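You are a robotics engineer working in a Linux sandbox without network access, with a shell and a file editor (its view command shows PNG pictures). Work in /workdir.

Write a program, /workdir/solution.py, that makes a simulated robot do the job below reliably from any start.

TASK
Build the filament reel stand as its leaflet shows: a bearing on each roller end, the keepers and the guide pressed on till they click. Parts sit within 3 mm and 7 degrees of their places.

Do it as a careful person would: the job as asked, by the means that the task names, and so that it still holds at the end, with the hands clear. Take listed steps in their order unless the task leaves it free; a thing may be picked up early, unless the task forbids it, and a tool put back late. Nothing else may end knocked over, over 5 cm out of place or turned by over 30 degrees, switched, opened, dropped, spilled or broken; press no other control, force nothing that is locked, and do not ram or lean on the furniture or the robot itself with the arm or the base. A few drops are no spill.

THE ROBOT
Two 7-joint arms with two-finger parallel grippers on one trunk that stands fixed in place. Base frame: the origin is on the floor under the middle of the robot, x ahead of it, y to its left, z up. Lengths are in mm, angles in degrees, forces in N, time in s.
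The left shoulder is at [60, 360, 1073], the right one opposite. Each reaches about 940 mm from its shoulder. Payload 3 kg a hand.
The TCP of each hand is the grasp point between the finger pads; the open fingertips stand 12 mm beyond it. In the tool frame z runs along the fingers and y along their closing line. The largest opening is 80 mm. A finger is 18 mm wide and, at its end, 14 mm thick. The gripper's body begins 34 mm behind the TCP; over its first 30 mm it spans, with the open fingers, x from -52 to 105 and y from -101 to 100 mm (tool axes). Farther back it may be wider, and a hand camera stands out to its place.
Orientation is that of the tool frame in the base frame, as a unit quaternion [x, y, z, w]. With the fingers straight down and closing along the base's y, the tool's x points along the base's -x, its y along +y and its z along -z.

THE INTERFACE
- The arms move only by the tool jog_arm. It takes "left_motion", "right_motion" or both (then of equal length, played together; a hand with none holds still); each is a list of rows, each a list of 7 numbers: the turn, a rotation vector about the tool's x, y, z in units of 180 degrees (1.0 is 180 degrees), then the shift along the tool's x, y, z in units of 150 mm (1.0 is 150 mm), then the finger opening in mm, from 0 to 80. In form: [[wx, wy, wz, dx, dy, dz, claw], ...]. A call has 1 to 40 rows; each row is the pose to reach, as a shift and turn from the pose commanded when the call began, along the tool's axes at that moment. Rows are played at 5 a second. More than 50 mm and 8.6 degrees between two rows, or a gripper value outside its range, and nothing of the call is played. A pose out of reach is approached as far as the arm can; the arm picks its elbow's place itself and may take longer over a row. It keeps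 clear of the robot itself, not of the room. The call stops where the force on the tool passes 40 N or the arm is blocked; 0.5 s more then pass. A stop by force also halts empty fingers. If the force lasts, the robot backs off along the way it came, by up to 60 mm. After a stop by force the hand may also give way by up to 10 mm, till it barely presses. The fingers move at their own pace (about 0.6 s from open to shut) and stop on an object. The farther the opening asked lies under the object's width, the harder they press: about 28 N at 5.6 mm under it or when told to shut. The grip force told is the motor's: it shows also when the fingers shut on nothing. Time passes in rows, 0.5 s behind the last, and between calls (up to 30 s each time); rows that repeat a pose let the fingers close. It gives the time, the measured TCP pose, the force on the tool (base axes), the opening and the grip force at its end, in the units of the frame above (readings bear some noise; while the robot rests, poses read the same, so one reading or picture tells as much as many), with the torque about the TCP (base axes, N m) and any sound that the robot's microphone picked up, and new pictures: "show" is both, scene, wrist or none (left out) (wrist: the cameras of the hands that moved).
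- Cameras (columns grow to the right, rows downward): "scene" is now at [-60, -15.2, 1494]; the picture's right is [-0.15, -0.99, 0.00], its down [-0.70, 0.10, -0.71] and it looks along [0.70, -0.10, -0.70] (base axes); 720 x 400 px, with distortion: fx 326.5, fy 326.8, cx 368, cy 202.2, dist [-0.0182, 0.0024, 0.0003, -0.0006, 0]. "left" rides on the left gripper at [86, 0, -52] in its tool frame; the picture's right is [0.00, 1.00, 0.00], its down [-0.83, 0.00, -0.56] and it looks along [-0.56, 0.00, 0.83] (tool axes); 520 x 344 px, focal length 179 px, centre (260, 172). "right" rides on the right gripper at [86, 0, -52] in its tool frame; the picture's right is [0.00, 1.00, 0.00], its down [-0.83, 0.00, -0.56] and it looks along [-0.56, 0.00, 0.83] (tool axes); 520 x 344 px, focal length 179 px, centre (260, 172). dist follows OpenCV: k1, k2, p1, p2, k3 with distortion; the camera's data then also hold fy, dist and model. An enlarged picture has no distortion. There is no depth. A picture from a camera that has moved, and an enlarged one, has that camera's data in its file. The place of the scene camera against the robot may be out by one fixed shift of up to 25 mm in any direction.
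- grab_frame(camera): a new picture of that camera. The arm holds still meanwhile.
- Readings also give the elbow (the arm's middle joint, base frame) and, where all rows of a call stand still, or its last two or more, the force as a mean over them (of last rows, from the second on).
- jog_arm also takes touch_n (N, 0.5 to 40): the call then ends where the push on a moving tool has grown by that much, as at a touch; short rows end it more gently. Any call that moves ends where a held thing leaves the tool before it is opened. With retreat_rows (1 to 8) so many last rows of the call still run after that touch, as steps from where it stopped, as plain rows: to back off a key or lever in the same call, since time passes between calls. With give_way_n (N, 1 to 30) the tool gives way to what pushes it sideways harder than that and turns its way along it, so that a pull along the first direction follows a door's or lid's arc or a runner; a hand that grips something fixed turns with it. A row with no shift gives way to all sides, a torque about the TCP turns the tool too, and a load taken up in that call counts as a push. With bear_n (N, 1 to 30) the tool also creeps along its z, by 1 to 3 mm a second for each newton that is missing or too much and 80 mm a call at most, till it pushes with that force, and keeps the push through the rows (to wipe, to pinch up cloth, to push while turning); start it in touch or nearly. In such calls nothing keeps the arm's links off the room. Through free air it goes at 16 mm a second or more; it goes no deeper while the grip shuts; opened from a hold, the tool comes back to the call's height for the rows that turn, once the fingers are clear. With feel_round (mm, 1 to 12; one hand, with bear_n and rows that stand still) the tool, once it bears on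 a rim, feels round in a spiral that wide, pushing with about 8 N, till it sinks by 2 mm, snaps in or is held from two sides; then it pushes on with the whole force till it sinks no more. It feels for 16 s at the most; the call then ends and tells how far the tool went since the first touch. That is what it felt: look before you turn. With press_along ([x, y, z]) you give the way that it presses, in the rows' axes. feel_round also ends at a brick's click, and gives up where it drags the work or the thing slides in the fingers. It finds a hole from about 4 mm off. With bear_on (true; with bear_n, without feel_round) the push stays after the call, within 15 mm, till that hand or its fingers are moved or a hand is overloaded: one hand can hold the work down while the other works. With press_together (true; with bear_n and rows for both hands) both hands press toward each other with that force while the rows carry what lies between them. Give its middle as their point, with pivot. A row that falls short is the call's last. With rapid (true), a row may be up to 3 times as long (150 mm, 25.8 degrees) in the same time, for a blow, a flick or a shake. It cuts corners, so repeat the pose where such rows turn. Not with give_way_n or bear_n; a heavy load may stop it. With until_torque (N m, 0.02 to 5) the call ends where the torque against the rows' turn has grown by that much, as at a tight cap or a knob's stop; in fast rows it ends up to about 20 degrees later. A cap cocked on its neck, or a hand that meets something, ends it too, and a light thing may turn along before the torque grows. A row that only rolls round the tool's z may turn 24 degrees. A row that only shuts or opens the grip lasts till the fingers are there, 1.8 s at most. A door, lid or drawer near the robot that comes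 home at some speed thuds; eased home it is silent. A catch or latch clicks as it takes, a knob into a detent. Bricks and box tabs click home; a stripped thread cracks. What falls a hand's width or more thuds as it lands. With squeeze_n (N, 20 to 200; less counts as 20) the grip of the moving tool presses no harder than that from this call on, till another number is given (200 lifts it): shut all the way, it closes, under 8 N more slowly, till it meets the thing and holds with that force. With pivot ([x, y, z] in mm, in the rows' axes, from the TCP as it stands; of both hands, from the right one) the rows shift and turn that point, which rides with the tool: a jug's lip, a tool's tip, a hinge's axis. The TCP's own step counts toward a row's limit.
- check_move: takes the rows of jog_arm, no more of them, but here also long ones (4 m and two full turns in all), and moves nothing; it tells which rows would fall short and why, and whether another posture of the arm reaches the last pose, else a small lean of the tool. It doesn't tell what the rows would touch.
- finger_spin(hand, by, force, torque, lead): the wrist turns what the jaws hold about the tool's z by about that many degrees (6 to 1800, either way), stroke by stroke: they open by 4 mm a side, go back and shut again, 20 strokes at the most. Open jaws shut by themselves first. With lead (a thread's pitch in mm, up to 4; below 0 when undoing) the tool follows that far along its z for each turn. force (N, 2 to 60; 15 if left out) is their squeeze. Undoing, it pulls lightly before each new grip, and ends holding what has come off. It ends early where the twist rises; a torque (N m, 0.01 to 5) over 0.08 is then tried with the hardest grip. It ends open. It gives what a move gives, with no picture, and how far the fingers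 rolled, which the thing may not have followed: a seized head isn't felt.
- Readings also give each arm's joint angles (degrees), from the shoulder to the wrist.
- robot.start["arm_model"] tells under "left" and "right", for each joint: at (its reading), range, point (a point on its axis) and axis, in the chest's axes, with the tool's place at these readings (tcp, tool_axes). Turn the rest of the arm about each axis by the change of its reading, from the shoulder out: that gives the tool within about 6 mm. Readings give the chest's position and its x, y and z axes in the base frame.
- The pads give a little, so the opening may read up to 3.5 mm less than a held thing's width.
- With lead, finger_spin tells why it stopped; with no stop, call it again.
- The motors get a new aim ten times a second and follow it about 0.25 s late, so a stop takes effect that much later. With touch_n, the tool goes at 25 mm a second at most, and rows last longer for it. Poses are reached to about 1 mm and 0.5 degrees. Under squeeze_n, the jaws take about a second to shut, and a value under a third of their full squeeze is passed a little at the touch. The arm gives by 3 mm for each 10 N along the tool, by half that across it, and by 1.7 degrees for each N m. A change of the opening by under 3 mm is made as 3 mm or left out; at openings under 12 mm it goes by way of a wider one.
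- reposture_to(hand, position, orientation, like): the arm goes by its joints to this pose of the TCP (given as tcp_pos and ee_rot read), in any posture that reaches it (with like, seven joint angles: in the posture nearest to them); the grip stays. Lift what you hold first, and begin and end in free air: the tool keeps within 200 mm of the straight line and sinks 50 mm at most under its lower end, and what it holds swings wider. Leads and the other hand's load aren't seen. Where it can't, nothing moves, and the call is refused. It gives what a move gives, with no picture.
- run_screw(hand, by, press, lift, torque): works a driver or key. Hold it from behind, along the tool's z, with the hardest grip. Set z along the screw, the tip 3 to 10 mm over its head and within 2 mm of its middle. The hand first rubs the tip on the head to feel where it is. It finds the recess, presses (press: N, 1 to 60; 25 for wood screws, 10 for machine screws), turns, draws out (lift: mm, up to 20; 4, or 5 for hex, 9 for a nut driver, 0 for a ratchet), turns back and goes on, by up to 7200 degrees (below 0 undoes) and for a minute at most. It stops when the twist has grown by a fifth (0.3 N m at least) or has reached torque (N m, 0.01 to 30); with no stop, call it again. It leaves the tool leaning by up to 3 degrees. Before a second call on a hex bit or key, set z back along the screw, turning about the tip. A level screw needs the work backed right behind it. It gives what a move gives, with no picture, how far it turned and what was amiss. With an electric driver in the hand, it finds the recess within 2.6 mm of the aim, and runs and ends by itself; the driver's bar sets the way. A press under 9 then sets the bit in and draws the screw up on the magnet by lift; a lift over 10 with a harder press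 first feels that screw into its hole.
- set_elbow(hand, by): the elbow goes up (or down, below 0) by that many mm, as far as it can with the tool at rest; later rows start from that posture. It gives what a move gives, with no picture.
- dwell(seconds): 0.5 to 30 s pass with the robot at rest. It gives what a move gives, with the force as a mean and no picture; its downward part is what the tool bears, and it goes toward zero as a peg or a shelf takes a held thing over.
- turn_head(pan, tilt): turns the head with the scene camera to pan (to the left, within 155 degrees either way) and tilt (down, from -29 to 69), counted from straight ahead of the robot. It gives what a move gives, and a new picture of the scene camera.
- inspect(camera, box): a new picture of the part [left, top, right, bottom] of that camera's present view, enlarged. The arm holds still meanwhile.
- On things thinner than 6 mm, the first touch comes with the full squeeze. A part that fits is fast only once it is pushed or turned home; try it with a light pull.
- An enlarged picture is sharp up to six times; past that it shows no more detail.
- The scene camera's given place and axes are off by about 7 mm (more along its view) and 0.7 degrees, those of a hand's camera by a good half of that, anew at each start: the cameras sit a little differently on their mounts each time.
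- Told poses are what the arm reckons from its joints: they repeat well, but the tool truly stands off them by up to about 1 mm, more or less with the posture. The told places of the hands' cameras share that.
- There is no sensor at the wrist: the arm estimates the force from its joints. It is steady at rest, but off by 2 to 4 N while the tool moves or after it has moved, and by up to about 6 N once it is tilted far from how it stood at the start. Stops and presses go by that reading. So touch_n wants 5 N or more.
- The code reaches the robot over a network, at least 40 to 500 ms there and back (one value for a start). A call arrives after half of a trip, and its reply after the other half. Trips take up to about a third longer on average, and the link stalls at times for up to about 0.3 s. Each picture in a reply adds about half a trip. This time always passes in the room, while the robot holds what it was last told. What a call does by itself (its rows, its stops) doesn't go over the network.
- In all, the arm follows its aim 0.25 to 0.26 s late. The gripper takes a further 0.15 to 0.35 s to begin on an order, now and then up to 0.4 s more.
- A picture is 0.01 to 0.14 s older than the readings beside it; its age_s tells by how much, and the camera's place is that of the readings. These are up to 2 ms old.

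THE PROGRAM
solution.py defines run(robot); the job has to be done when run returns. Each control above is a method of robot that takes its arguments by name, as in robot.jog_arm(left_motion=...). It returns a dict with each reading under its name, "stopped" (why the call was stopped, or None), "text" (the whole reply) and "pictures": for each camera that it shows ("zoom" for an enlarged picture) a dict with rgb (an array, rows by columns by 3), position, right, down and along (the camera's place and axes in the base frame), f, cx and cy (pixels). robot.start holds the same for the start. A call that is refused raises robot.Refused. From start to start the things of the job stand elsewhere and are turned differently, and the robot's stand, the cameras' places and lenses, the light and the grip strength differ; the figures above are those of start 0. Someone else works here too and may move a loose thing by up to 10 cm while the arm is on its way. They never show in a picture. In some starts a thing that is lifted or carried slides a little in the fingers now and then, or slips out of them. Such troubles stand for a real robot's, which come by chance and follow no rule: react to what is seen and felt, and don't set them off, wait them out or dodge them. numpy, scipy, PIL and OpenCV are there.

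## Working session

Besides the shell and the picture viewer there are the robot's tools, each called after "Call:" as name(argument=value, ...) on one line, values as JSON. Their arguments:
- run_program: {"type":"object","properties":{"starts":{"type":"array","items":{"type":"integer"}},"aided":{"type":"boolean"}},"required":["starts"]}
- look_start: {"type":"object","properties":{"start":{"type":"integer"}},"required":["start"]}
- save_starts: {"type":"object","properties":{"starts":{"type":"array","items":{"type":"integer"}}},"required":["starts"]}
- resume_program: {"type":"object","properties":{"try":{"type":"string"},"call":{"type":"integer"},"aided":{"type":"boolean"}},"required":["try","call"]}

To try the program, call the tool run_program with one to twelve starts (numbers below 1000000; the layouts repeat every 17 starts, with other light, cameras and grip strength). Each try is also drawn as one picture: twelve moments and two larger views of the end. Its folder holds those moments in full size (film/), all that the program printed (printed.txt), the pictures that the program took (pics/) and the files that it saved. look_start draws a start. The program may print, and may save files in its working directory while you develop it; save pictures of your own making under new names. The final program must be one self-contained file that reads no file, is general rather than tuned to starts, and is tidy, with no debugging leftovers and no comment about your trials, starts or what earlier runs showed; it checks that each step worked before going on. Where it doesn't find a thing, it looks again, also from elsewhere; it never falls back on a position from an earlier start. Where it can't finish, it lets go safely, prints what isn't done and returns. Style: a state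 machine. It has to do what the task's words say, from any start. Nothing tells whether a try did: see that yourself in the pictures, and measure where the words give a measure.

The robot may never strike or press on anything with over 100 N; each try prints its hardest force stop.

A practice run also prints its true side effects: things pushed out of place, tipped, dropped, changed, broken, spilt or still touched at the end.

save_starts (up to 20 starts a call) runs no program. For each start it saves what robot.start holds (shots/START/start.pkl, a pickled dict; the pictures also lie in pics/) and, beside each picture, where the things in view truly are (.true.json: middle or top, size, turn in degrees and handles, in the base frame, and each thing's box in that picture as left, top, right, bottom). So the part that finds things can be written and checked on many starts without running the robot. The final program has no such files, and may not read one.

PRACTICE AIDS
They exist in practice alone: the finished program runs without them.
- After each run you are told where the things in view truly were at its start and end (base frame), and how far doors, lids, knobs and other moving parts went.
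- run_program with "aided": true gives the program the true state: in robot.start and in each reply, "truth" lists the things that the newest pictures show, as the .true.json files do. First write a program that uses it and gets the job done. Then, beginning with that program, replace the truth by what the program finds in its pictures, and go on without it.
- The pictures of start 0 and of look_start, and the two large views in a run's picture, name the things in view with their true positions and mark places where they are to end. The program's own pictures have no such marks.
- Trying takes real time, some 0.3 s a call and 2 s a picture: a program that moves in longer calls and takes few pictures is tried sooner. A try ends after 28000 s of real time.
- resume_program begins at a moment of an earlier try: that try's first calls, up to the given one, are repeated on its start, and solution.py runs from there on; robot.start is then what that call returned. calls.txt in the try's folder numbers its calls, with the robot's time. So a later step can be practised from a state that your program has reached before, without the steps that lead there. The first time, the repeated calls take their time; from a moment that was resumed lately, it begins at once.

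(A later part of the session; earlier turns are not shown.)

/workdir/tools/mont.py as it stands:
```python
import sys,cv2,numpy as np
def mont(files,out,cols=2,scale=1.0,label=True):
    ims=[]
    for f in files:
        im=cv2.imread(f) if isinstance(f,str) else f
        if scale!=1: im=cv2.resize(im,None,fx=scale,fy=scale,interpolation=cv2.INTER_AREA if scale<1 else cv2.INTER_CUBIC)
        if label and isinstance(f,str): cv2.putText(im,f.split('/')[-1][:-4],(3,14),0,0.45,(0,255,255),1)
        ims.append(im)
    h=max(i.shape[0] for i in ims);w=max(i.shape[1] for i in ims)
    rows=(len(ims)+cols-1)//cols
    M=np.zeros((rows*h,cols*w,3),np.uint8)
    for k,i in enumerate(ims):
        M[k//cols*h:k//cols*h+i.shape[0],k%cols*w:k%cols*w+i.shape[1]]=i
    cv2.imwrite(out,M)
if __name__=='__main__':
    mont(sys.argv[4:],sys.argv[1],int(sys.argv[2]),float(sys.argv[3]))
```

```bash
cd /workdir && cat exp/dev.py tools/b.sh exp/p1.py exp/lib.py; cat tools/res.py tools/ed.py tools/lg.sh; ls exp tools runs | head -150
```

```text
# ---- development only
import pickle, time, os, zlib, traceback
np.set_printoptions(precision=2, suppress=True, linewidth=200)
DEV = dict(n=0, calls=0, t=0, truth={}, out='.', log=[], t0=time.time())
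def _say(*a): DEV['log'].append(' '.join(map(str, a)))
def _overlay(view, outlines, pose, text):
    im = (255 * (cv2.cvtColor(view.rgb, cv2.COLOR_RGB2BGR) / 255.) ** .75).astype(np.uint8)
    for o in outlines:
        for x, y in o.drawn(pose)[0].round().astype(int):
            if 0 <= x < 519 and 0 <= y < 343: im[y, x] = (0, 255, 0); im[y + 1, x] = (0, 255, 0)
    cv2.putText(im, text, (3, 14), 0, 0.5, (0, 255, 255), 1)
    return im
def note(tag, *args):
    words = []
    for a in args:
        if isinstance(a, (Fit, View)):
            DEV['n'] += 1; n = DEV['n']
            if isinstance(a, View):
                cv2.imwrite(f"{DEV['out']}/o{n:03d}.jpg", _overlay(a, [], None, f'{n} {tag}')); words.append(f'#{n}'); continue
            d = inverse(a.frame) @ a.pose @ inverse(a.guess) @ a.frame
            words.append(f'#{n} s{a.score:.2f} m{a.merit:.2f} at{place_of(a.pose).round(1)} d{np.r_[place_of(d), turn_of(d)].round(2)}')
            if a.outlines: cv2.imwrite(f"{DEV['out']}/o{n:03d}.jpg", _overlay(a.outlines[-1].view, a.outlines[-1:], a.pose, f'{n} {tag} {a.score:.2f}'))
            if 'keep' in DEV: DEV['keep'][n] = a
        elif isinstance(a, Job):
            DEV['job'] = a; p = a.plan
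            if tag[3:] in ('take', 'drag'):
                T = p.pick.tool(p.thing.pose)
                words.append(f"{p.thing.kind.name} {p.hand.side} at{place_of(T).round()} lean{angle_between(T[:3,2],-UP):.0f} cost{p.cost:.1f}" + (f' seat{place_of(p.seat)}' if p.seat is not None else f' to{step_between(np.eye(4),p.path[-1] if p.path else p.spot).round()}' if p.path or p.spot is not None else ''))
            words.append(f"t{DEV['t']:.0f}")
        else: words.append(str(np.round(a, 2)) if not isinstance(a, (str, bool)) else str(a))
    _say(f"c{DEV['calls']}", tag, *words)
class Taped:
    def __init__(s, robot): s.robot, s.start, s.Refused, s.tape = robot, robot.start, robot.Refused, [robot.start]
    def __getattr__(s, name):
        def call(**kw):
            DEV['calls'] += 1
            try: r = getattr(s.robot, name)(**kw)
            except s.Refused as e: s.tape.append((name, kw, str(e))); raise
            small = dict(r, pictures={k: dict(p, rgb=cv2.imencode('.png', p['rgb'])[1]) for k, p in r.get('pictures', {}).items()})
            s.tape.append((name, kw, small)); DEV['t'] = r.get('t', DEV['t'])
            for l in r.get('text', '').splitlines():
                if l.startswith('heard'): _say(f"c{DEV['calls']}", '   ', l)
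            if r.get('stopped') and 'touch_n' not in kw: _say(f"c{DEV['calls']}", '    STOP', r['stopped'])
            return r
        return call
_print = print
def print(*a): _say('!!', *a); _print(*a)
STATE = None
def go_on(job): job.run()
def restore(robot):
    import io, base64
    class U(pickle.Unpickler):
        def persistent_load(s, p):
            t, v = p
            if t == 'v': return View(dict(rgb=np.zeros((344, 520, 3), np.uint8), f=v[0], cx=v[1][0] + .5, cy=v[1][1] + .5), np.eye(4))
            return globals()[v] if t == 'g' else STEPS[v[0]][1][v[1]] if t == 's' else robot if t == 'r' else (Setback, robot.Refused)
    job = U(io.BytesIO(zlib.decompress(base64.b85decode(STATE[1])))).load()
    job.start = getattr(job, STATE[0]); job.setbacks = 0
    return job
def run(robot):
    taped = Taped(robot)
    try: go_on(restore(taped) if STATE else Job(taped))
    except Exception: print(traceback.format_exc()[-900:])
    _print(f"real {time.time()-DEV['t0']:.0f}s cpu {time.process_time():.0f}s")
    pickle.dump(taped.tape, open('tape.pkl', 'wb')); open('log.txt', 'w').write('\n'.join(DEV['log']) + '\n')
#!/bin/sh
cd /workdir; cat src/*.py "$@" > solution.py; python -m py_compile solution.py
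exec(open('/workdir/exp/lib.py').read())
class R: pass
for s in map(int,sys.argv[1:]):
    r=R();r.start=pickle.load(open(f'shots/{s}/start.pkl','rb'))
    hands=[Hand(r,'right'),Hand(r,'left')]
    p=r.start['pictures']['right'];h=hands[0]
    g=Shape([f for lo,hi in [*finger_boxes(81)+[(-4,-4,-4),(4,4,4)],((-24,-103,-50),(24,103,-33))] for f in block(*zip(lo,hi))])
    room=Room(View(p,campose(p),[(g,h.pose)]))
    room.things=[Thing(*true_pose(t)) for t in layout_things(s) if true_pose(t)[0] and 'board' not in t['name']];room.place_boards()
    out=f'{s} ({room.back.min():.0f}):';t0=time.time()
    for it in range(25):
        kind,seats=room.next_step()
        if not kind: break
        opts=picks(room,hands,room.loose(kind));plan=plan_seating(room,opts,seats)
        if plan:
            T=plan.pick.tool(plan.thing.pose)
            out+=f' {kind.name[:2]}{plan.hand.side[0].upper()}{angle_between(T[:3,2],-UP):.0f}/{plan.cost:.0f}'
            plan.thing.seat=plan.seat;room.move_stand(room.base.pose);continue
        if opts and kind in(ROLLER,BEARING) and (plan:=plan_drag(room,hands,opts,seats)):
            out+=f' DRAG{step_between(room.base.pose,plan.path[-1])[[0,1,5]].round().astype(int)}';room.move_stand(plan.path[-1]);continue
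        out+=f' STUCK {kind.name} {len(opts)}';break
    print(out,f'{time.time()-t0:.0f}s',flush=True)
import sys,pickle,glob,time,json
for f in sorted(glob.glob('/workdir/src/*.py')): exec(compile(open(f).read(),f,'exec'))
sys.path.insert(0,'/workdir/tools')
from mont import mont
np.set_printoptions(precision=2,suppress=True,linewidth=200)
def campose(p): return pose_from([p['right'],p['down'],p['along']],p['position'])
def canvas(view,sc=1.0,g=0.75):
    im=cv2.resize(cv2.cvtColor(view.rgb,cv2.COLOR_RGB2BGR),None,fx=sc,fy=sc,interpolation=cv2.INTER_CUBIC)
    return (255*(im/255.)**g).astype(np.uint8)
def dots(im,uv,sc=1.0,col=(0,255,0)):
    for u in (uv+0.5)*sc-0.5:
        x,y=int(round(u[0])),int(round(u[1]))
        if 0<=x<im.shape[1] and 0<=y<im.shape[0]: im[y,x]=col
    return im
def over(view,shape,pose,sc=1.0,im=None,col=(0,255,0),covers=()):
    if im is None: im=canvas(view,sc)
    o=Outline(view,shape,pose,covers,2000)
    return dots(im,o.drawn(pose)[0],sc,col)
def label(im,t): cv2.putText(im,t,(3,14),0,0.45,(0,255,255),1);return im
from layouts import things as layout_things
def true_pose(t):
    n=t['name'];c=t['centre'];Y=turn(z=t['yaw'])
    if n=='reel stand base': return BASE,shift(c[0],c[1],TABLE)@Y@shift(-17.5)
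    if n=='side cheek': return CHEEK,shift(c[0],c[1],c[2]-23.5 if c[2]>766 else TABLE)@Y
    if n=='reel roller': return ROLLER,shift(*c)@Y@turn(z=90)@turn(y=90)
    if n=='black-sealed bearing': return BEARING,shift(c[0],c[1],761.5)
    if n=='bearing keeper': return KEEPER,shift(c[0],c[1],c[2]-.5)@Y@shift(0,-1.5)
    if n=='guide post': return POST,shift(c[0],c[1],c[2]-27)@Y
    if n=='filament guide': return GUIDE,shift(c[0],c[1],c[2]-14)@Y
    if n=='roller parts board': return ROLLER_BOARD,shift(c[0],c[1],TABLE)@Y@turn(z=90)
    if n=='keeper board': return KEEPER_BOARD,shift(c[0],c[1],TABLE)@Y@turn(z=90)
    return None,None
from replay import replay,folder
def note(*a): pass
"""usage: res.py RUN CALL [extra.py] : builds a dev solution.py that goes on from the state that begins after this call."""
import sys,pickle,io,base64,zlib,subprocess,re
sys.path.insert(0,'/workdir/tools')
from replay import replay
run,call=sys.argv[1],int(sys.argv[2])
G=replay(run,call);job=G['DEV']['job']
state=[l for l in G['DEV']['log'] if re.match(r'c\d+ == ',l)][-1].split()
print(state[:6])
seats={id(s):(i,j) for i,(k,ss) in enumerate(G['STEPS']) for j,s in enumerate(ss)}
class P(pickle.Pickler):
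    def persistent_id(s,o):
        if isinstance(o,G['Kind']): return ('g',o.name.upper().replace(' ','_'))
        if isinstance(o,type) and G.get(o.__name__) is o and o.__module__=='__main__': return ('g',o.__name__)
        if id(o) in seats: return ('s',seats[id(o)])
        if isinstance(o,G['Taped']): return ('r',0)
        if isinstance(o,G['View']): return ('v',(o.focal,o.centre))
        if o is job.troubles: return ('t',0)
f=io.BytesIO();P(f).dump(job)
open('/tmp/state.py','w').write(f"\nSTATE = {state[2]!r}, {base64.b85encode(zlib.compress(f.getvalue()))!r}\n")
subprocess.run(['/workdir/tools/b.sh','exp/dev.py','/tmp/state.py',*sys.argv[3:]])
def sub(p,*pairs):
    p='/workdir/'+p;s=open(p).read()
    for a,b in zip(pairs[::2],pairs[1::2]):
        assert s.count(a)==1,(p,a,s.count(a))
        s=s.replace(a,b)
    open(p,'w').write(s)
def span(p,a,b,new):
    p='/workdir/'+p;s=open(p).read();assert s.count(a)==1,(a,s.count(a))
    i=s.index(a);j=s.index(b,i+1) if b else len(s)
    open(p,'w').write(s[:i]+new+s[j:])
#!/bin/sh
# lg.sh RUN before after [max]
grep -v '~' /workdir/runs/$1/log.txt | grep -B$2 -A$3 -m${4:-1} '!! Set' | sed -E 's/ +/ /g; s/\[ /[/g; s/ m[0-9.]+ / /; s/( -?0\.){3,} ?\]/]/' | cut -c1-140
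exp:
b1.py
ba.py
base0.py
c2.py
col.py
collect1.py
dev.py
f1.py
fing.py
fing2.py
g1.py
hand0.py
leaf.py
lib.py
m2.py
measure.py
models.py
off.py
p1.py
r1.py
r2.py
r3.py
r4.py
t2.py
t3.py
t_kin.py
tab.py
x1.py
x2.py
x3.py
x4.py
x5.py
x6.py
x7.py
x8.py
x9.py

runs:
002_start1
003_start1
004_start1
005_start1
006_start1
007_start1
008_start13
008_start14
008_start4
008_start6
008_start9
009_start9
010_start9
011_start9
012_start9
013_start9
014_start9
015_start9
016_start1
016_start13
016_start4
016_start6
016_start9
017_start9
018_start9
019_start9
020_start22
021_start8
022_start18
022_start20
022_start29
022_start32
023_start32
024_start20
025_start35
025_start36
025_start38
025_start40
025_start41
025_start44
025_start45
025_start47
025_start48
025_start50
026_start38
027_start38
027_start40

tools:
b.sh
bx.sh
ed.py
layouts.py
lg.sh
mont.py
ms.py
ov.py
rect.py
replay.py
res.py
tape.py
```

```bash
cd /workdir && ls runs | tail -30; cat runs/025_start35/printed.txt | head -30; head -120 runs/025_start35/log.txt; wc -l runs/025_start35/calls.txt
```

```text
015_start9
016_start1
016_start13
016_start4
016_start6
016_start9
017_start9
018_start9
019_start9
020_start22
021_start8
022_start18
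022_start20
022_start29
022_start32
023_start32
024_start20
025_start35
025_start36
025_start38
025_start40
025_start41
025_start44
025_start45
025_start47
025_start48
025_start50
026_start38
027_start38
027_start40
Setback: the cheek left the right hand
Setback: the bearing left the left hand
The stand is built.
real 743s cpu 29s
c0 == start t0
c3 calibrate #1 s0.96 m0.95 at[ 1.  -1.4  7.5] d[ 1.03 -1.37  7.52  0.11  0.59  0.02]
c6 calibrate #2 s0.96 m0.96 at[-0.1 -0.1  5. ] d[-0.1  -0.1   5.   -0.01  0.31  0.24]
c7 == survey t5
c10 ~spot cheek #3 s0.81 m0.81 at[ 633.9 -271.4  739.9] d[-0.07  0.92 -0.01 -0.    0.   -2.38] 0.77 1.0
c11 ~spot cheek #4 s0.78 m0.78 at[ 832.1 -103.5  739.9] d[-0.41  0.28 -0.05 -0.04 -0.03  0.6 ] 0.95 1.0
c12 ~spot post #5 s0.77 m0.77 at[ 773. -379.  740.] d[ 0.29 -0.45 -0.01 -0.04 -0.    4.5 ] 0.84 1.0
c13 ~spot keeper #6 s0.82 m0.81 at[ 654.9 -344.1  760.5] d[-0.66  0.62 -0.01 -0.    0.02 -0.26] 0.99 0.99
c14 ~spot keeper #7 s0.86 m0.86 at[ 654.6 -392.   760.5] d[-1.   -0.55 -0.01 -0.    0.02 -0.21] 0.99 0.98
c15 ~spot guide #8 s0.87 m0.86 at[ 777.2 -298.   740. ] d[ 1.04  0.46 -0.01 -0.   -0.02  6.34] 0.93 1.0
c15 ~spot guide #9 s0.88 m0.87 at[ 777.2 -298.   740. ] d[  2.5   -0.93  -0.01  -0.    -0.02 -16.1 ] 0.93 1.0
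c16 ~spot base #10 s0.83 m0.81 at[704.7 -79.7 737.7] d[ 2.42  3.    0.05  0.06 -0.03 -3.77] 0.99 1.0
c16 ~spot base #11 s0.84 m0.81 at[704.7 -79.7 737.7] d[-3.15  1.72  0.05  0.05 -0.04  3.72] 0.99 1.0
c17 ~spot roller #12 s0.82 m0.81 at[741.3 107.7 770. ] d[ 0.31 -0.46 -0.04  0.    0.11 -1.72] 0.84 1.0
c17 ~spot roller #13 s0.83 m0.82 at[741.3 107.7 770. ] d[ 0.3  -0.46 -0.04  0.    0.11  5.75] 0.84 1.0
c18 ~spot roller #14 s0.54 m0.54 at[750.7 190.9 757. ] d[ 1.61 -0.83  0.01 -0.   -0.01 -2.41] 0.8 0.94
c18 ~spot roller #15 s0.86 m0.85 at[743.6 177.4 770. ] d[ 2.74  0.19 -0.03  0.    0.11 -1.72] 0.8 1.0
c19 ~spot bearing #16 s0.67 m0.67 at[634.7 131.8 743.4] d[-0.54 -0.12  0.01  0.02 -0.01  2.52] 0.78 0.95
c19 ~spot bearing #17 s0.79 m0.79 at[629.8 114.9 761.5] d[-0.29  0.36 -0.01 -0.01  0.01  3.56] 0.73 0.98
c20 ~spot bearing #18 s0.67 m0.67 at[577.6 133.  743.4] d[ 0.16  0.23  0.01  0.   -0.01  5.25] 0.77 0.93
c20 ~spot bearing #19 s0.80 m0.80 at[575.  116.8 761.5] d[-0.15 -0.29 -0.   -0.01  0.01 -3.19] 0.74 0.98
c21 ~spot bearing #20 s0.69 m0.69 at[579.8 200.2 743.4] d[ 0.07 -0.21  0.01  0.01 -0.01 -8.73] 0.73 0.93
c21 ~spot bearing #21 s0.86 m0.85 at[577.2 180.4 761.5] d[-0.13 -0.08 -0.01 -0.02 -0.    3.61] 0.7 0.99
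c22 ~spot bearing #22 s0.72 m0.72 at[637.5 198.1 743.4] d[ 0.35 -0.49  0.    0.   -0.01 -0.56] 0.73 0.94
c22 ~spot bearing #23 s0.85 m0.85 at[631.9 178.5 761.5] d[ 0.09 -0.26 -0.01 -0.03  0.   -3.6 ] 0.69 0.99
c22 == choose t8
c22 == take cheek right at[ 832. -103.  775.] lean17 cost3.5 seat[ -0. -48.   8.] t8
c24 locate cheek #24 s0.77 m0.77 at[ 833.5 -102.5  739.8] d[ 1.45  1.03 -0.02 -0.01  0.    0.09]
c28 closed 11.5
c28 == fit t31
c31 load cheek #25 s0.71 m0.70 at[752.7 -76.4 819.1] d[ 0.09  0.11  0.87  0.14  0.05 -0.01]
c31 stand #26 s0.83 m0.83 at[704.9 -79.5 739.8] d[ 0.18  0.2  -0.19 -0.02 -0.01 -0.01]
c33 load cheek #27 s0.63 m0.63 at[730.5 -78.5 770.2] d[ 0.02  0.01 -0.04  0.04  0.18  0.03]
c33 stand #28 s0.75 m0.75 at[704.9 -79.4 739.8] d[-0.    0.08 -0.17 -0.01 -0.03 -0.01]
c35 touch 0.07
c36 pressed -0.03 False
c40 stand #29 s0.82 m0.82 at[705.1 -79.4 739.7] d[ 0.24  0.23 -0.3  -0.05 -0.06  0.1 ]
c40 sits cheek #30 s0.77 m0.77 at[753.3 -76.3 747.5] d[ 0.3  -0.09 -0.22  0.17 -0.17 -0.04]
c40 == choose t48
c40 == take cheek right at[ 634. -271.  775.] lean0 cost0.2 seat[ 0. 48.  8.] t48
c43 locate cheek #31 s0.78 m0.78 at[ 634.3 -271.4  739.9] d[ 0.33 -0.   -0.02  0.    0.01  0.05]
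c47 closed 11.5
c47 == fit t60
c48     STOP stopped in row 4 (right hand): the held thing left the tool; the commanded pose is now the measured one
!! Setback: the cheek left the right hand
c48 == recover t61
c48 == survey t61
c54 stand #32 s0.76 m0.76 at[704.3 -80.3 739.7] d[-0.58 -0.74 -0.28 -0.03  0.04  0.01]
c55 ~spot cheek #33 s0.79 m0.78 at[ 633.2 -279.   739.9] d[-0.28  2.14 -0.01 -0.    0.01  2.51] 0.75 1.0
c55 == choose t67
c55 == take cheek right at[ 633. -279.  775.] lean0 cost0.2 seat[ 0. 48.  8.] t67
c57 locate cheek #34 s0.77 m0.77 at[ 633.5 -279.   739.9] d[ 0.34 -0.07 -0.02  0.01  0.01  0.05]
c61 closed 11.5
c61 == fit t78
c64 load cheek #35 s0.73 m0.73 at[656.8 -82.8 818.4] d[-0.02  0.03  1.94  0.03 -0.02  0.13]
c64 stand #36 s0.75 m0.75 at[705.3 -79.5 739.8] d[ 0.99  0.75 -0.22  0.01  0.05  0.02]
c66 load cheek #37 s0.72 m0.72 at[679.2 -81.4 769.4] d[ 0.02  0.03  0.02 -0.01 -0.02  0.  ]
c66 stand #38 s0.69 m0.69 at[705.  -79.3 739.7] d[-0.2   0.12 -0.26  0.    0.06  0.1 ]
c68 touch -0.07
c69 pressed -0.07 False
c73 stand #39 s0.73 m0.72 at[705.  -79.2 739.5] d[-0.22  0.42 -0.41 -0.01  0.12 -0.09]
c73 sits cheek #40 s0.71 m0.71 at[657.1 -82.  747.6] d[-0.01  0.21  0.04 -0.07  0.1   0.05]
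c73 == choose t96
c73 == take roller left at[741. 108. 773.] lean0 cost0.1 seat[55.   0.  33.6] t96
c79 locate roller #41 s0.81 m0.81 at[742.5 109.1 770. ] d[ 1.22  1.38  0.04  0.   -0.   -0.28]
c83 closed 26.7
c83 == fit t112
c86 load roller #42 s0.90 m0.89 at[701.4 -25.7 837.1] d[-0.37  0.06 -0.94 -0.    0.25  0.03]
c86 stand #43 s0.77 m0.77 at[704.5 -81.2 740.3] d[-0.69 -1.66  0.31  0.02 -0.01 -0.22]
c88 load roller #44 s0.87 m0.87 at[702.8 -48.5 816.8] d[ 0.07 -0.02 -0.11  0.   -0.03  0.02]
c88 stand #45 s0.73 m0.73 at[704.7 -81.5 740.2] d[ 0.09 -0.31  0.21 -0.03  0.    0.06]
c90 touch 0.79
c94 stand #46 s0.75 m0.75 at[704.7 -81.4 740.3] d[ 0.2  -0.23  0.32  0.05  0.1   0.06]
c94 sits roller #47 s0.85 m0.84 at[701.5 -26.9 774.3] d[ 0.14 -0.44  0.33  0.02 -0.12 -0.1 ]
c94 == choose t132
c94 == take roller left at[744. 177. 773.] lean20 cost2.3 seat[-55.    0.   33.6] t132
c97 locate roller #48 s0.82 m0.82 at[744.6 179.3 770. ] d[ 1.    1.97  0.03  0.    0.04 -0.28]
c101 closed 27.0
c101 == fit t145
c104 load roller #49 s0.80 m0.80 at[ 707.6 -136.6  836.5] d[ 0.74  0.08  0.37  0.03 -0.01  0.08]
c104 stand #50 s0.72 m0.72 at[705.  -79.7 740. ] d[0.44 1.42 0.02 0.05 0.05 0.05]
c106 load roller #51 s0.82 m0.82 at[ 706.5 -113.   816.6] d[ 0.03 -0.03 -0.04  0.01 -0.02  0.03]
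c106 stand #52 s0.70 m0.69 at[704.9 -79.9 740.1] d[ 0.04 -0.15  0.03  0.03  0.08  0.04]
c108 touch 0.73
c112 stand #53 s0.73 m0.73 at[705.  -79.8 740.1] d[ 0.05 -0.13  0.08  0.06  0.07 -0.06]
c112 sits roller #54 s0.88 m0.87 at[ 708.7 -135.1  774.1] d[ 0.3  -0.35  0.47 -0.05  0.1  -0.15]
c112 == choose t162
c112 == take bearing left at[628. 111. 776.] lean55 cost3.3 seat[-55.   50.4  33.6] t162
c116 locate bearing #55 s0.62 m0.62 at[630.6 114.2 761.5] d[ 0.81 -0.69 -0.   -0.    0.   -0.89]
c119 felt 0.87
c122 locate bearing #56 s0.74 m0.74 at[631.6 114.6 761.5] d[ 1.02  0.4   0.03 -0.    0.   -1.95]
c123 ~excess 0.5
c124 ~excess 0.2
c125 closed 21.1
c126 == fit t184
c129 load bearing #57 s0.79 m0.79 at[ 635. -138.  837.] d[-0.07 -0.07 -0.    0.   -0.    0.  ]
c129 stand #58 s0.71 m0.71 at[704.9 -80.2 739.9] d[ 0.   -0.42 -0.07 -0.01  0.01 -0.14]
c131 load bearing #59 s0.78 m0.78 at[ 645.7 -138.8  789.7] d[-0.04  0.24  0.    0.    0.    0.  ]
c131 pin #60 s0.91 m0.91 at[ 657.9 -138.3  774. ] d[ 0.42 -0.26  0.02  0.    0.   -0.  ]
c133 load bearing #61 s0.73 m0.73 at[ 647.5 -139.2  775. ] d[ 0.41 -0.4   0.   -0.   -0.   -0.  ]
c133 pin #62 s0.92 m0.92 at[ 657.9 -138.2  774.1] d[ 0.1   0.13  0.04 -0.    0.   -0.  ]
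c135 load bearing #63 s0.72 m0.72 at[ 655.6 -137.9  774.3] d[-0.42  0.39  0.    0.    0.    0.  ]
c135 pin #64 s0.96 m0.96 at[ 657.8 -138.   774.2] d[ 0.18  0.17  0.05 -0.    0.    0.  ]
c135 miss 0.0 [0.03 0.29 2.17] [0.22 0.46 2.22]
c142 stand #65 s0.70 m0.69 at[705.  -80.  740.3] d[ 0.04  0.31  0.42 -0.1  -0.03 -0.06]
c142 sits bearing #66 s0.81 m0.79 at[ 659.1 -137.8  773.7] d[ 1.21 -0.07 -0.32  0.01 -0.54  0.04]
c142 == choose t207
c142 == take bearing left at[571. 115. 776.] lean55 cost4.0 seat[55.  50.4 33.6] t207
c146 locate bearing #67 s0.63 m0.63 at[575.4 116.1 761.5] d[ 0.42 -0.69  0.01 -0.    0.    2.33]
c149 felt 0.65
c152 locate bearing #68 s0.64 m0.64 at[576.3 115.6 761.5] d[ 0.92 -0.57  0.02  0.    0.    0.03]
c153 ~excess 0.3
c154 closed 20.5
c155 == fit t228
c156     STOP stopped in row 3 (left hand): the held thing left the tool; the commanded pose is now the measured one
!! Setback: the bearing left the left hand
c156 == recover t230
c156 == survey t230
c163 stand #69 s0.73 m0.73 at[704.  -80.3 739.9] d[-0.97 -0.11 -0.17 -0.08  0.    0.26]
c164 ~spot bearing #70 s0.66 m0.66 at[577.4 133.  743.4] d[ 0.5  -0.69  0.01  0.01 -0.01 -0.25] 0.77 0.92
356 runs/025_start35/calls.txt
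```

```bash
cd /workdir && for s in 38 40 41 44 47 48; do echo "-- $s"; cut -c1-150 runs/025_start$s/printed.txt | head -12; done; cat /tmp/src_v1/k_main.py | sed -n 1,5p; cat tools/layouts.py | head -40
```

```text
-- 38
Setback: it found no way there; nothing moved
Setback: the keeper did not click
Setback: there is no way to fit a keeper
Setback: there is no way to fit a keeper
Setback: there is no way to fit a keeper
Not done: keeper
real 663s cpu 29s
-- 40
Setback: the keeper did not click
Setback: there is no way to fit a keeper
Setback: there is no way to fit a keeper
Setback: there is no way to fit a keeper
Setback: there is no way to fit a keeper
Not done: keeper
real 658s cpu 29s
-- 41
Setback: it found no way there; nothing moved
Setback: there is no way to fit a bearing
Setback: there is no way to fit a bearing
Setback: there is no way to fit a bearing
Setback: there is no way to fit a bearing
Not done: bearing
real 509s cpu 25s
-- 44
Setback: the bearing left the left hand
Setback: the bearing left the left hand
Setback: there is no way to fit a bearing
Setback: there is no way to fit a bearing
Setback: there is no way to fit a bearing
Not done: bearing
real 419s cpu 22s
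-- 47
Setback: the bearing does not sit in its place
Setback: there is no way to fit a bearing
Setback: there is no way to fit a bearing
Setback: there is no way to fit a bearing
Setback: there is no way to fit a bearing
Not done: bearing
real 571s cpu 31s
-- 48
Setback: the cheek left the right hand
Setback: the bearing left the right hand
Setback: the fingers did not close well on the post
Setback: there is no way to fit a post
Setback: there is no way to fit a post
Not done: post
real 830s cpu 39s


# ---------------------------------------------------------------- the job, as a state machine

PARKS = {"left": shift(450, 470, 1020) @ DOWN, "right": shift(430, -340, 1060) @ DOWN}
import json,glob,numpy as np,cv2,sys
sys.path.insert(0,'/workdir/tools')
from mont import mont
def things(s):
    out={}
    for f in glob.glob(f'/workdir/shots/{s}/pics/*.true.json'):
        for t in json.load(open(f))['things']: out[t['name'],tuple(t['centre'])]=t
    return list(out.values())
if __name__=='__main__':
  ims=[]
  for s in range(17):
    im=np.full((250,480,3),255,np.uint8);sc=0.5
    px=lambda p:(int((330-p[1])*sc),int((1000-p[0])*sc))
    T=things(s)
    for t in sorted(T,key=lambda t:'board' not in t['name']):
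        c=np.array(t['centre'][:2]);a=np.radians(t['yaw']);u=np.array([np.cos(a),np.sin(a)]);v=np.array([-u[1],u[0]])
        sx,sy=t['size'][:2]
        if t['name']=='reel roller': sy=108
        col={'reel stand base':(90,90,90),'side cheek':(200,80,0),'guide post':(200,80,0),'bearing keeper':(0,120,255),'filament guide':(0,120,255),'reel roller':(0,160,0)}.get(t['name'],(0,0,0) if 'bearing' in t['name'] else (170,200,220))
        P=np.array([px(c+i*sx/2*u+j*sy/2*v) for i,j in((1,1),(1,-1),(-1,-1),(-1,1))])
        cv2.fillPoly(im,[P],col)
        if t['name']=='reel stand base': cv2.circle(im,px(c+90*u),5,(0,0,255),-1)
        if t['name'] in('side cheek','bearing keeper'): cv2.line(im,px(c),px(c+v*22),col,2)
    for y in (360,-360):
        for r in (800,): cv2.circle(im,px((60,y)),int(r*sc),(200,200,200),1)
    cv2.putText(im,f'{s} n={len(T)}',(3,14),0,0.5,(0,0,0),1);cv2.rectangle(im,(0,0),(479,249),(0,0,0),1)
    ims.append(im)
  mont(ims,'/workdir/view/layouts.png',4)
```

View /workdir/start0/pics/000_scene.png

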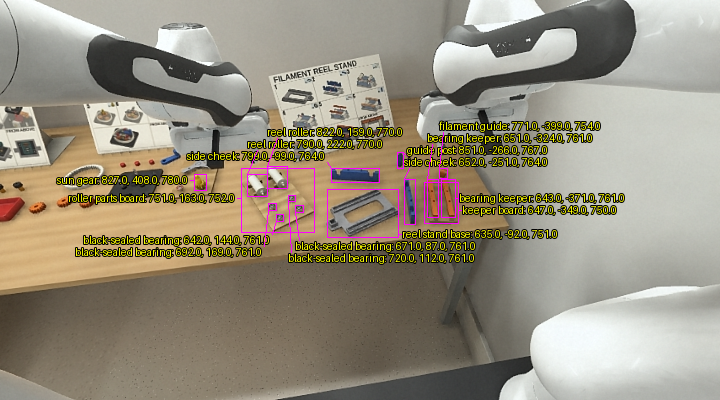

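```bash
cd /workdir && for s in 38 40; do grep -v '~' runs/025_start$s/log.txt | grep -B26 -m1 'did not click' | sed -E 's/ +/ /g; s/\[ /[/g' | cut -c1-130; echo; done; grep -h -A14 '== take keeper' runs/025*/log.txt runs/022*/log.txt | grep -E 'touch|pressed' | awk '{printf "%s %s %s | ", $2,$3,$4} END {print ""}'
```

```text
c278 locate keeper #103 s0.89 m0.89 at[689.4 -369.6 760.5] d[1.09 0.13 0.01 -0.01 0.02 -0.04]
c282 closed 14.5
c282 == fit t376
c285 load keeper #104 s0.89 m0.86 at[677.6 -124.1 825. ] d[-0.33 -0.03 1.9 -0. -0.06 -0.02]
c285 stand #105 s0.62 m0.62 at[676.1 -76. 740.2] d[-0.04 0.87 0.18 -0.02 -0.09 0.31]
c287 load keeper #106 s0.90 m0.90 at[676.8 -102.1 808.1] d[-0.01 0. 0.21 -0. -0.01 0.08]
c287 stand #107 s0.52 m0.52 at[676.1 -74.8 740.2] d[-0.07 1.11 0.17 0.03 -0.04 0.04]
c289 touch 5.56
c292 touch 1.46
c293 heard: snap
c293 pressed 0.46 True
c297 stand #108 s0.59 m0.58 at[676.6 -76.1 740.4] d[0.61 -0.19 0.31 0.08 -0.01 0.15]
c297 sits keeper #109 s0.91 m0.91 at[677.5 -124.2 788.4] d[0.15 -0.07 0.07 -0.05 -0.03 -0.14]
c297 == choose t397
c297 == take keeper right at[702. -414. 772.] lean0 cost0.9 seat[-0. -48. 48.] t397
c300 locate keeper #110 s0.88 m0.88 at[703.8 -416.1 760.5] d[0.97 -0.5 -0.02 -0.01 0.03 -0.26]
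c304 closed 14.5
c304 == fit t408
c307 load keeper #111 s0.86 m0.85 at[675.8 -28.1 828.4] d[-0.71 -0.12 -0.87 0.01 0.28 -0.19]
c307 stand #112 s0.68 m0.68 at[675.7 -77.5 740.3] d[-0.43 -1.58 0.26 -0.01 0.02 0.32]
c309 load keeper #113 s0.85 m0.85 at[675.2 -50.7 808.7] d[0.16 0.07 -0.14 0. -0.05 -0.05]
c309 stand #114 s0.49 m0.49 at[675.5 -76.3 740. ] d[-0.3 1.17 0.03 -0.01 -0.01 0.07]
c311 touch 1.83
c312 pressed 1.33 False
c313 pressed 1.33 False
c314 pressed 1.33 False
!! Setback: the keeper did not click

c265 == take keeper right at[772. -329. 772.] lean0 cost0.3 seat[0. 48. 48.] t382
c272 locate keeper #102 s0.90 m0.90 at[771. -328.6 760.4] d[-0.59 1.57 -0.05 -0. -0.02 -0.02]
c276 closed 14.7
c276 == fit t401
c279 load keeper #103 s0.88 m0.88 at[690.8 -144.7 826.8] d[-0.35 -0.04 0.27 -0. 0.2 -0. ]
c279 stand #104 s0.74 m0.74 at[678. -97.9 740.1] d[0.38 -1.43 0.06 -0.01 0.03 0.05]
c281 load keeper #105 s0.87 m0.87 at[685.4 -123.2 808.3] d[-0.06 0.06 0.05 -0. -0.14 -0.03]
c281 stand #106 s0.54 m0.54 at[678.1 -98. 740. ] d[0.02 -0.11 -0.02 -0.02 0.04 -0.14]
c283 touch 1.46
c284 heard: snap
c284 pressed 0.26 True
c288 stand #107 s0.73 m0.73 at[677.9 -97.8 740. ] d[-0.01 0.11 -0.02 0.01 0.04 0.05]
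c288 sits keeper #108 s0.94 m0.94 at[690.1 -144.3 788.2] d[0.11 -0.07 0.21 0.13 0.07 -0.26]
c288 == choose t419
c288 == take keeper right at[760. -375. 772.] lean0 cost0.4 seat[-0. -48. 48.] t419
c291 locate keeper #109 s0.92 m0.91 at[759.7 -377.3 760.5] d[-0.1 -0.64 -0. 0. 0.02 0.08]
c295 closed 14.7
c295 == fit t427
c298 load keeper #110 s0.85 m0.85 at[666.7 -49.6 827.3] d[-0.44 -0.13 0.06 0.01 -0.31 -0.23]
c298 stand #111 s0.75 m0.75 at[678.1 -97.8 740.1] d[0.05 0.13 0.06 0. -0.01 -0. ]
c300 load keeper #112 s0.89 m0.88 at[672.2 -73.8 807.8] d[-0.05 0.06 0.05 0. -0.03 -0.03]
c300 stand #113 s0.52 m0.52 at[678.1 -98. 740. ] d[-0.01 -0.23 0.03 -0.01 0.01 -0.01]
c302 touch 2.44
c303 pressed 1.64 False
c304 pressed 1.64 False
c305 pressed 1.64 False
!! Setback: the keeper did not click

touch 1.06  | pressed -0.14 True | touch 0.89  | pressed -0.31 True | touch 2.6  | pressed 1.4 True | touch 2.24  | pressed 1.44 True | touch 5.56  | touch 1.46  | pressed 0.46 True | touch 1.83  | pressed 1.33 False | pressed 1.33 False | pressed 1.33 False | touch 1.46  | pressed 0.26 True | touch 2.44  | pressed 1.64 False | pressed 1.64 False | pressed 1.64 False | touch 1.12  | pressed -0.28 True | touch 7.61  | touch 2.01  | pressed 0.71 True | touch 7.16  | touch 1.46  | pressed 0.36 True | touch 3.0  | pressed 2.0 True | touch 0.95  | pressed -0.35 True | touch 1.73  | pressed 0.43 True | touch 2.29  | pressed 0.89 True | touch 4.69  | touch 3.19  | touch 0.69  | pressed -0.71 True | 
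```

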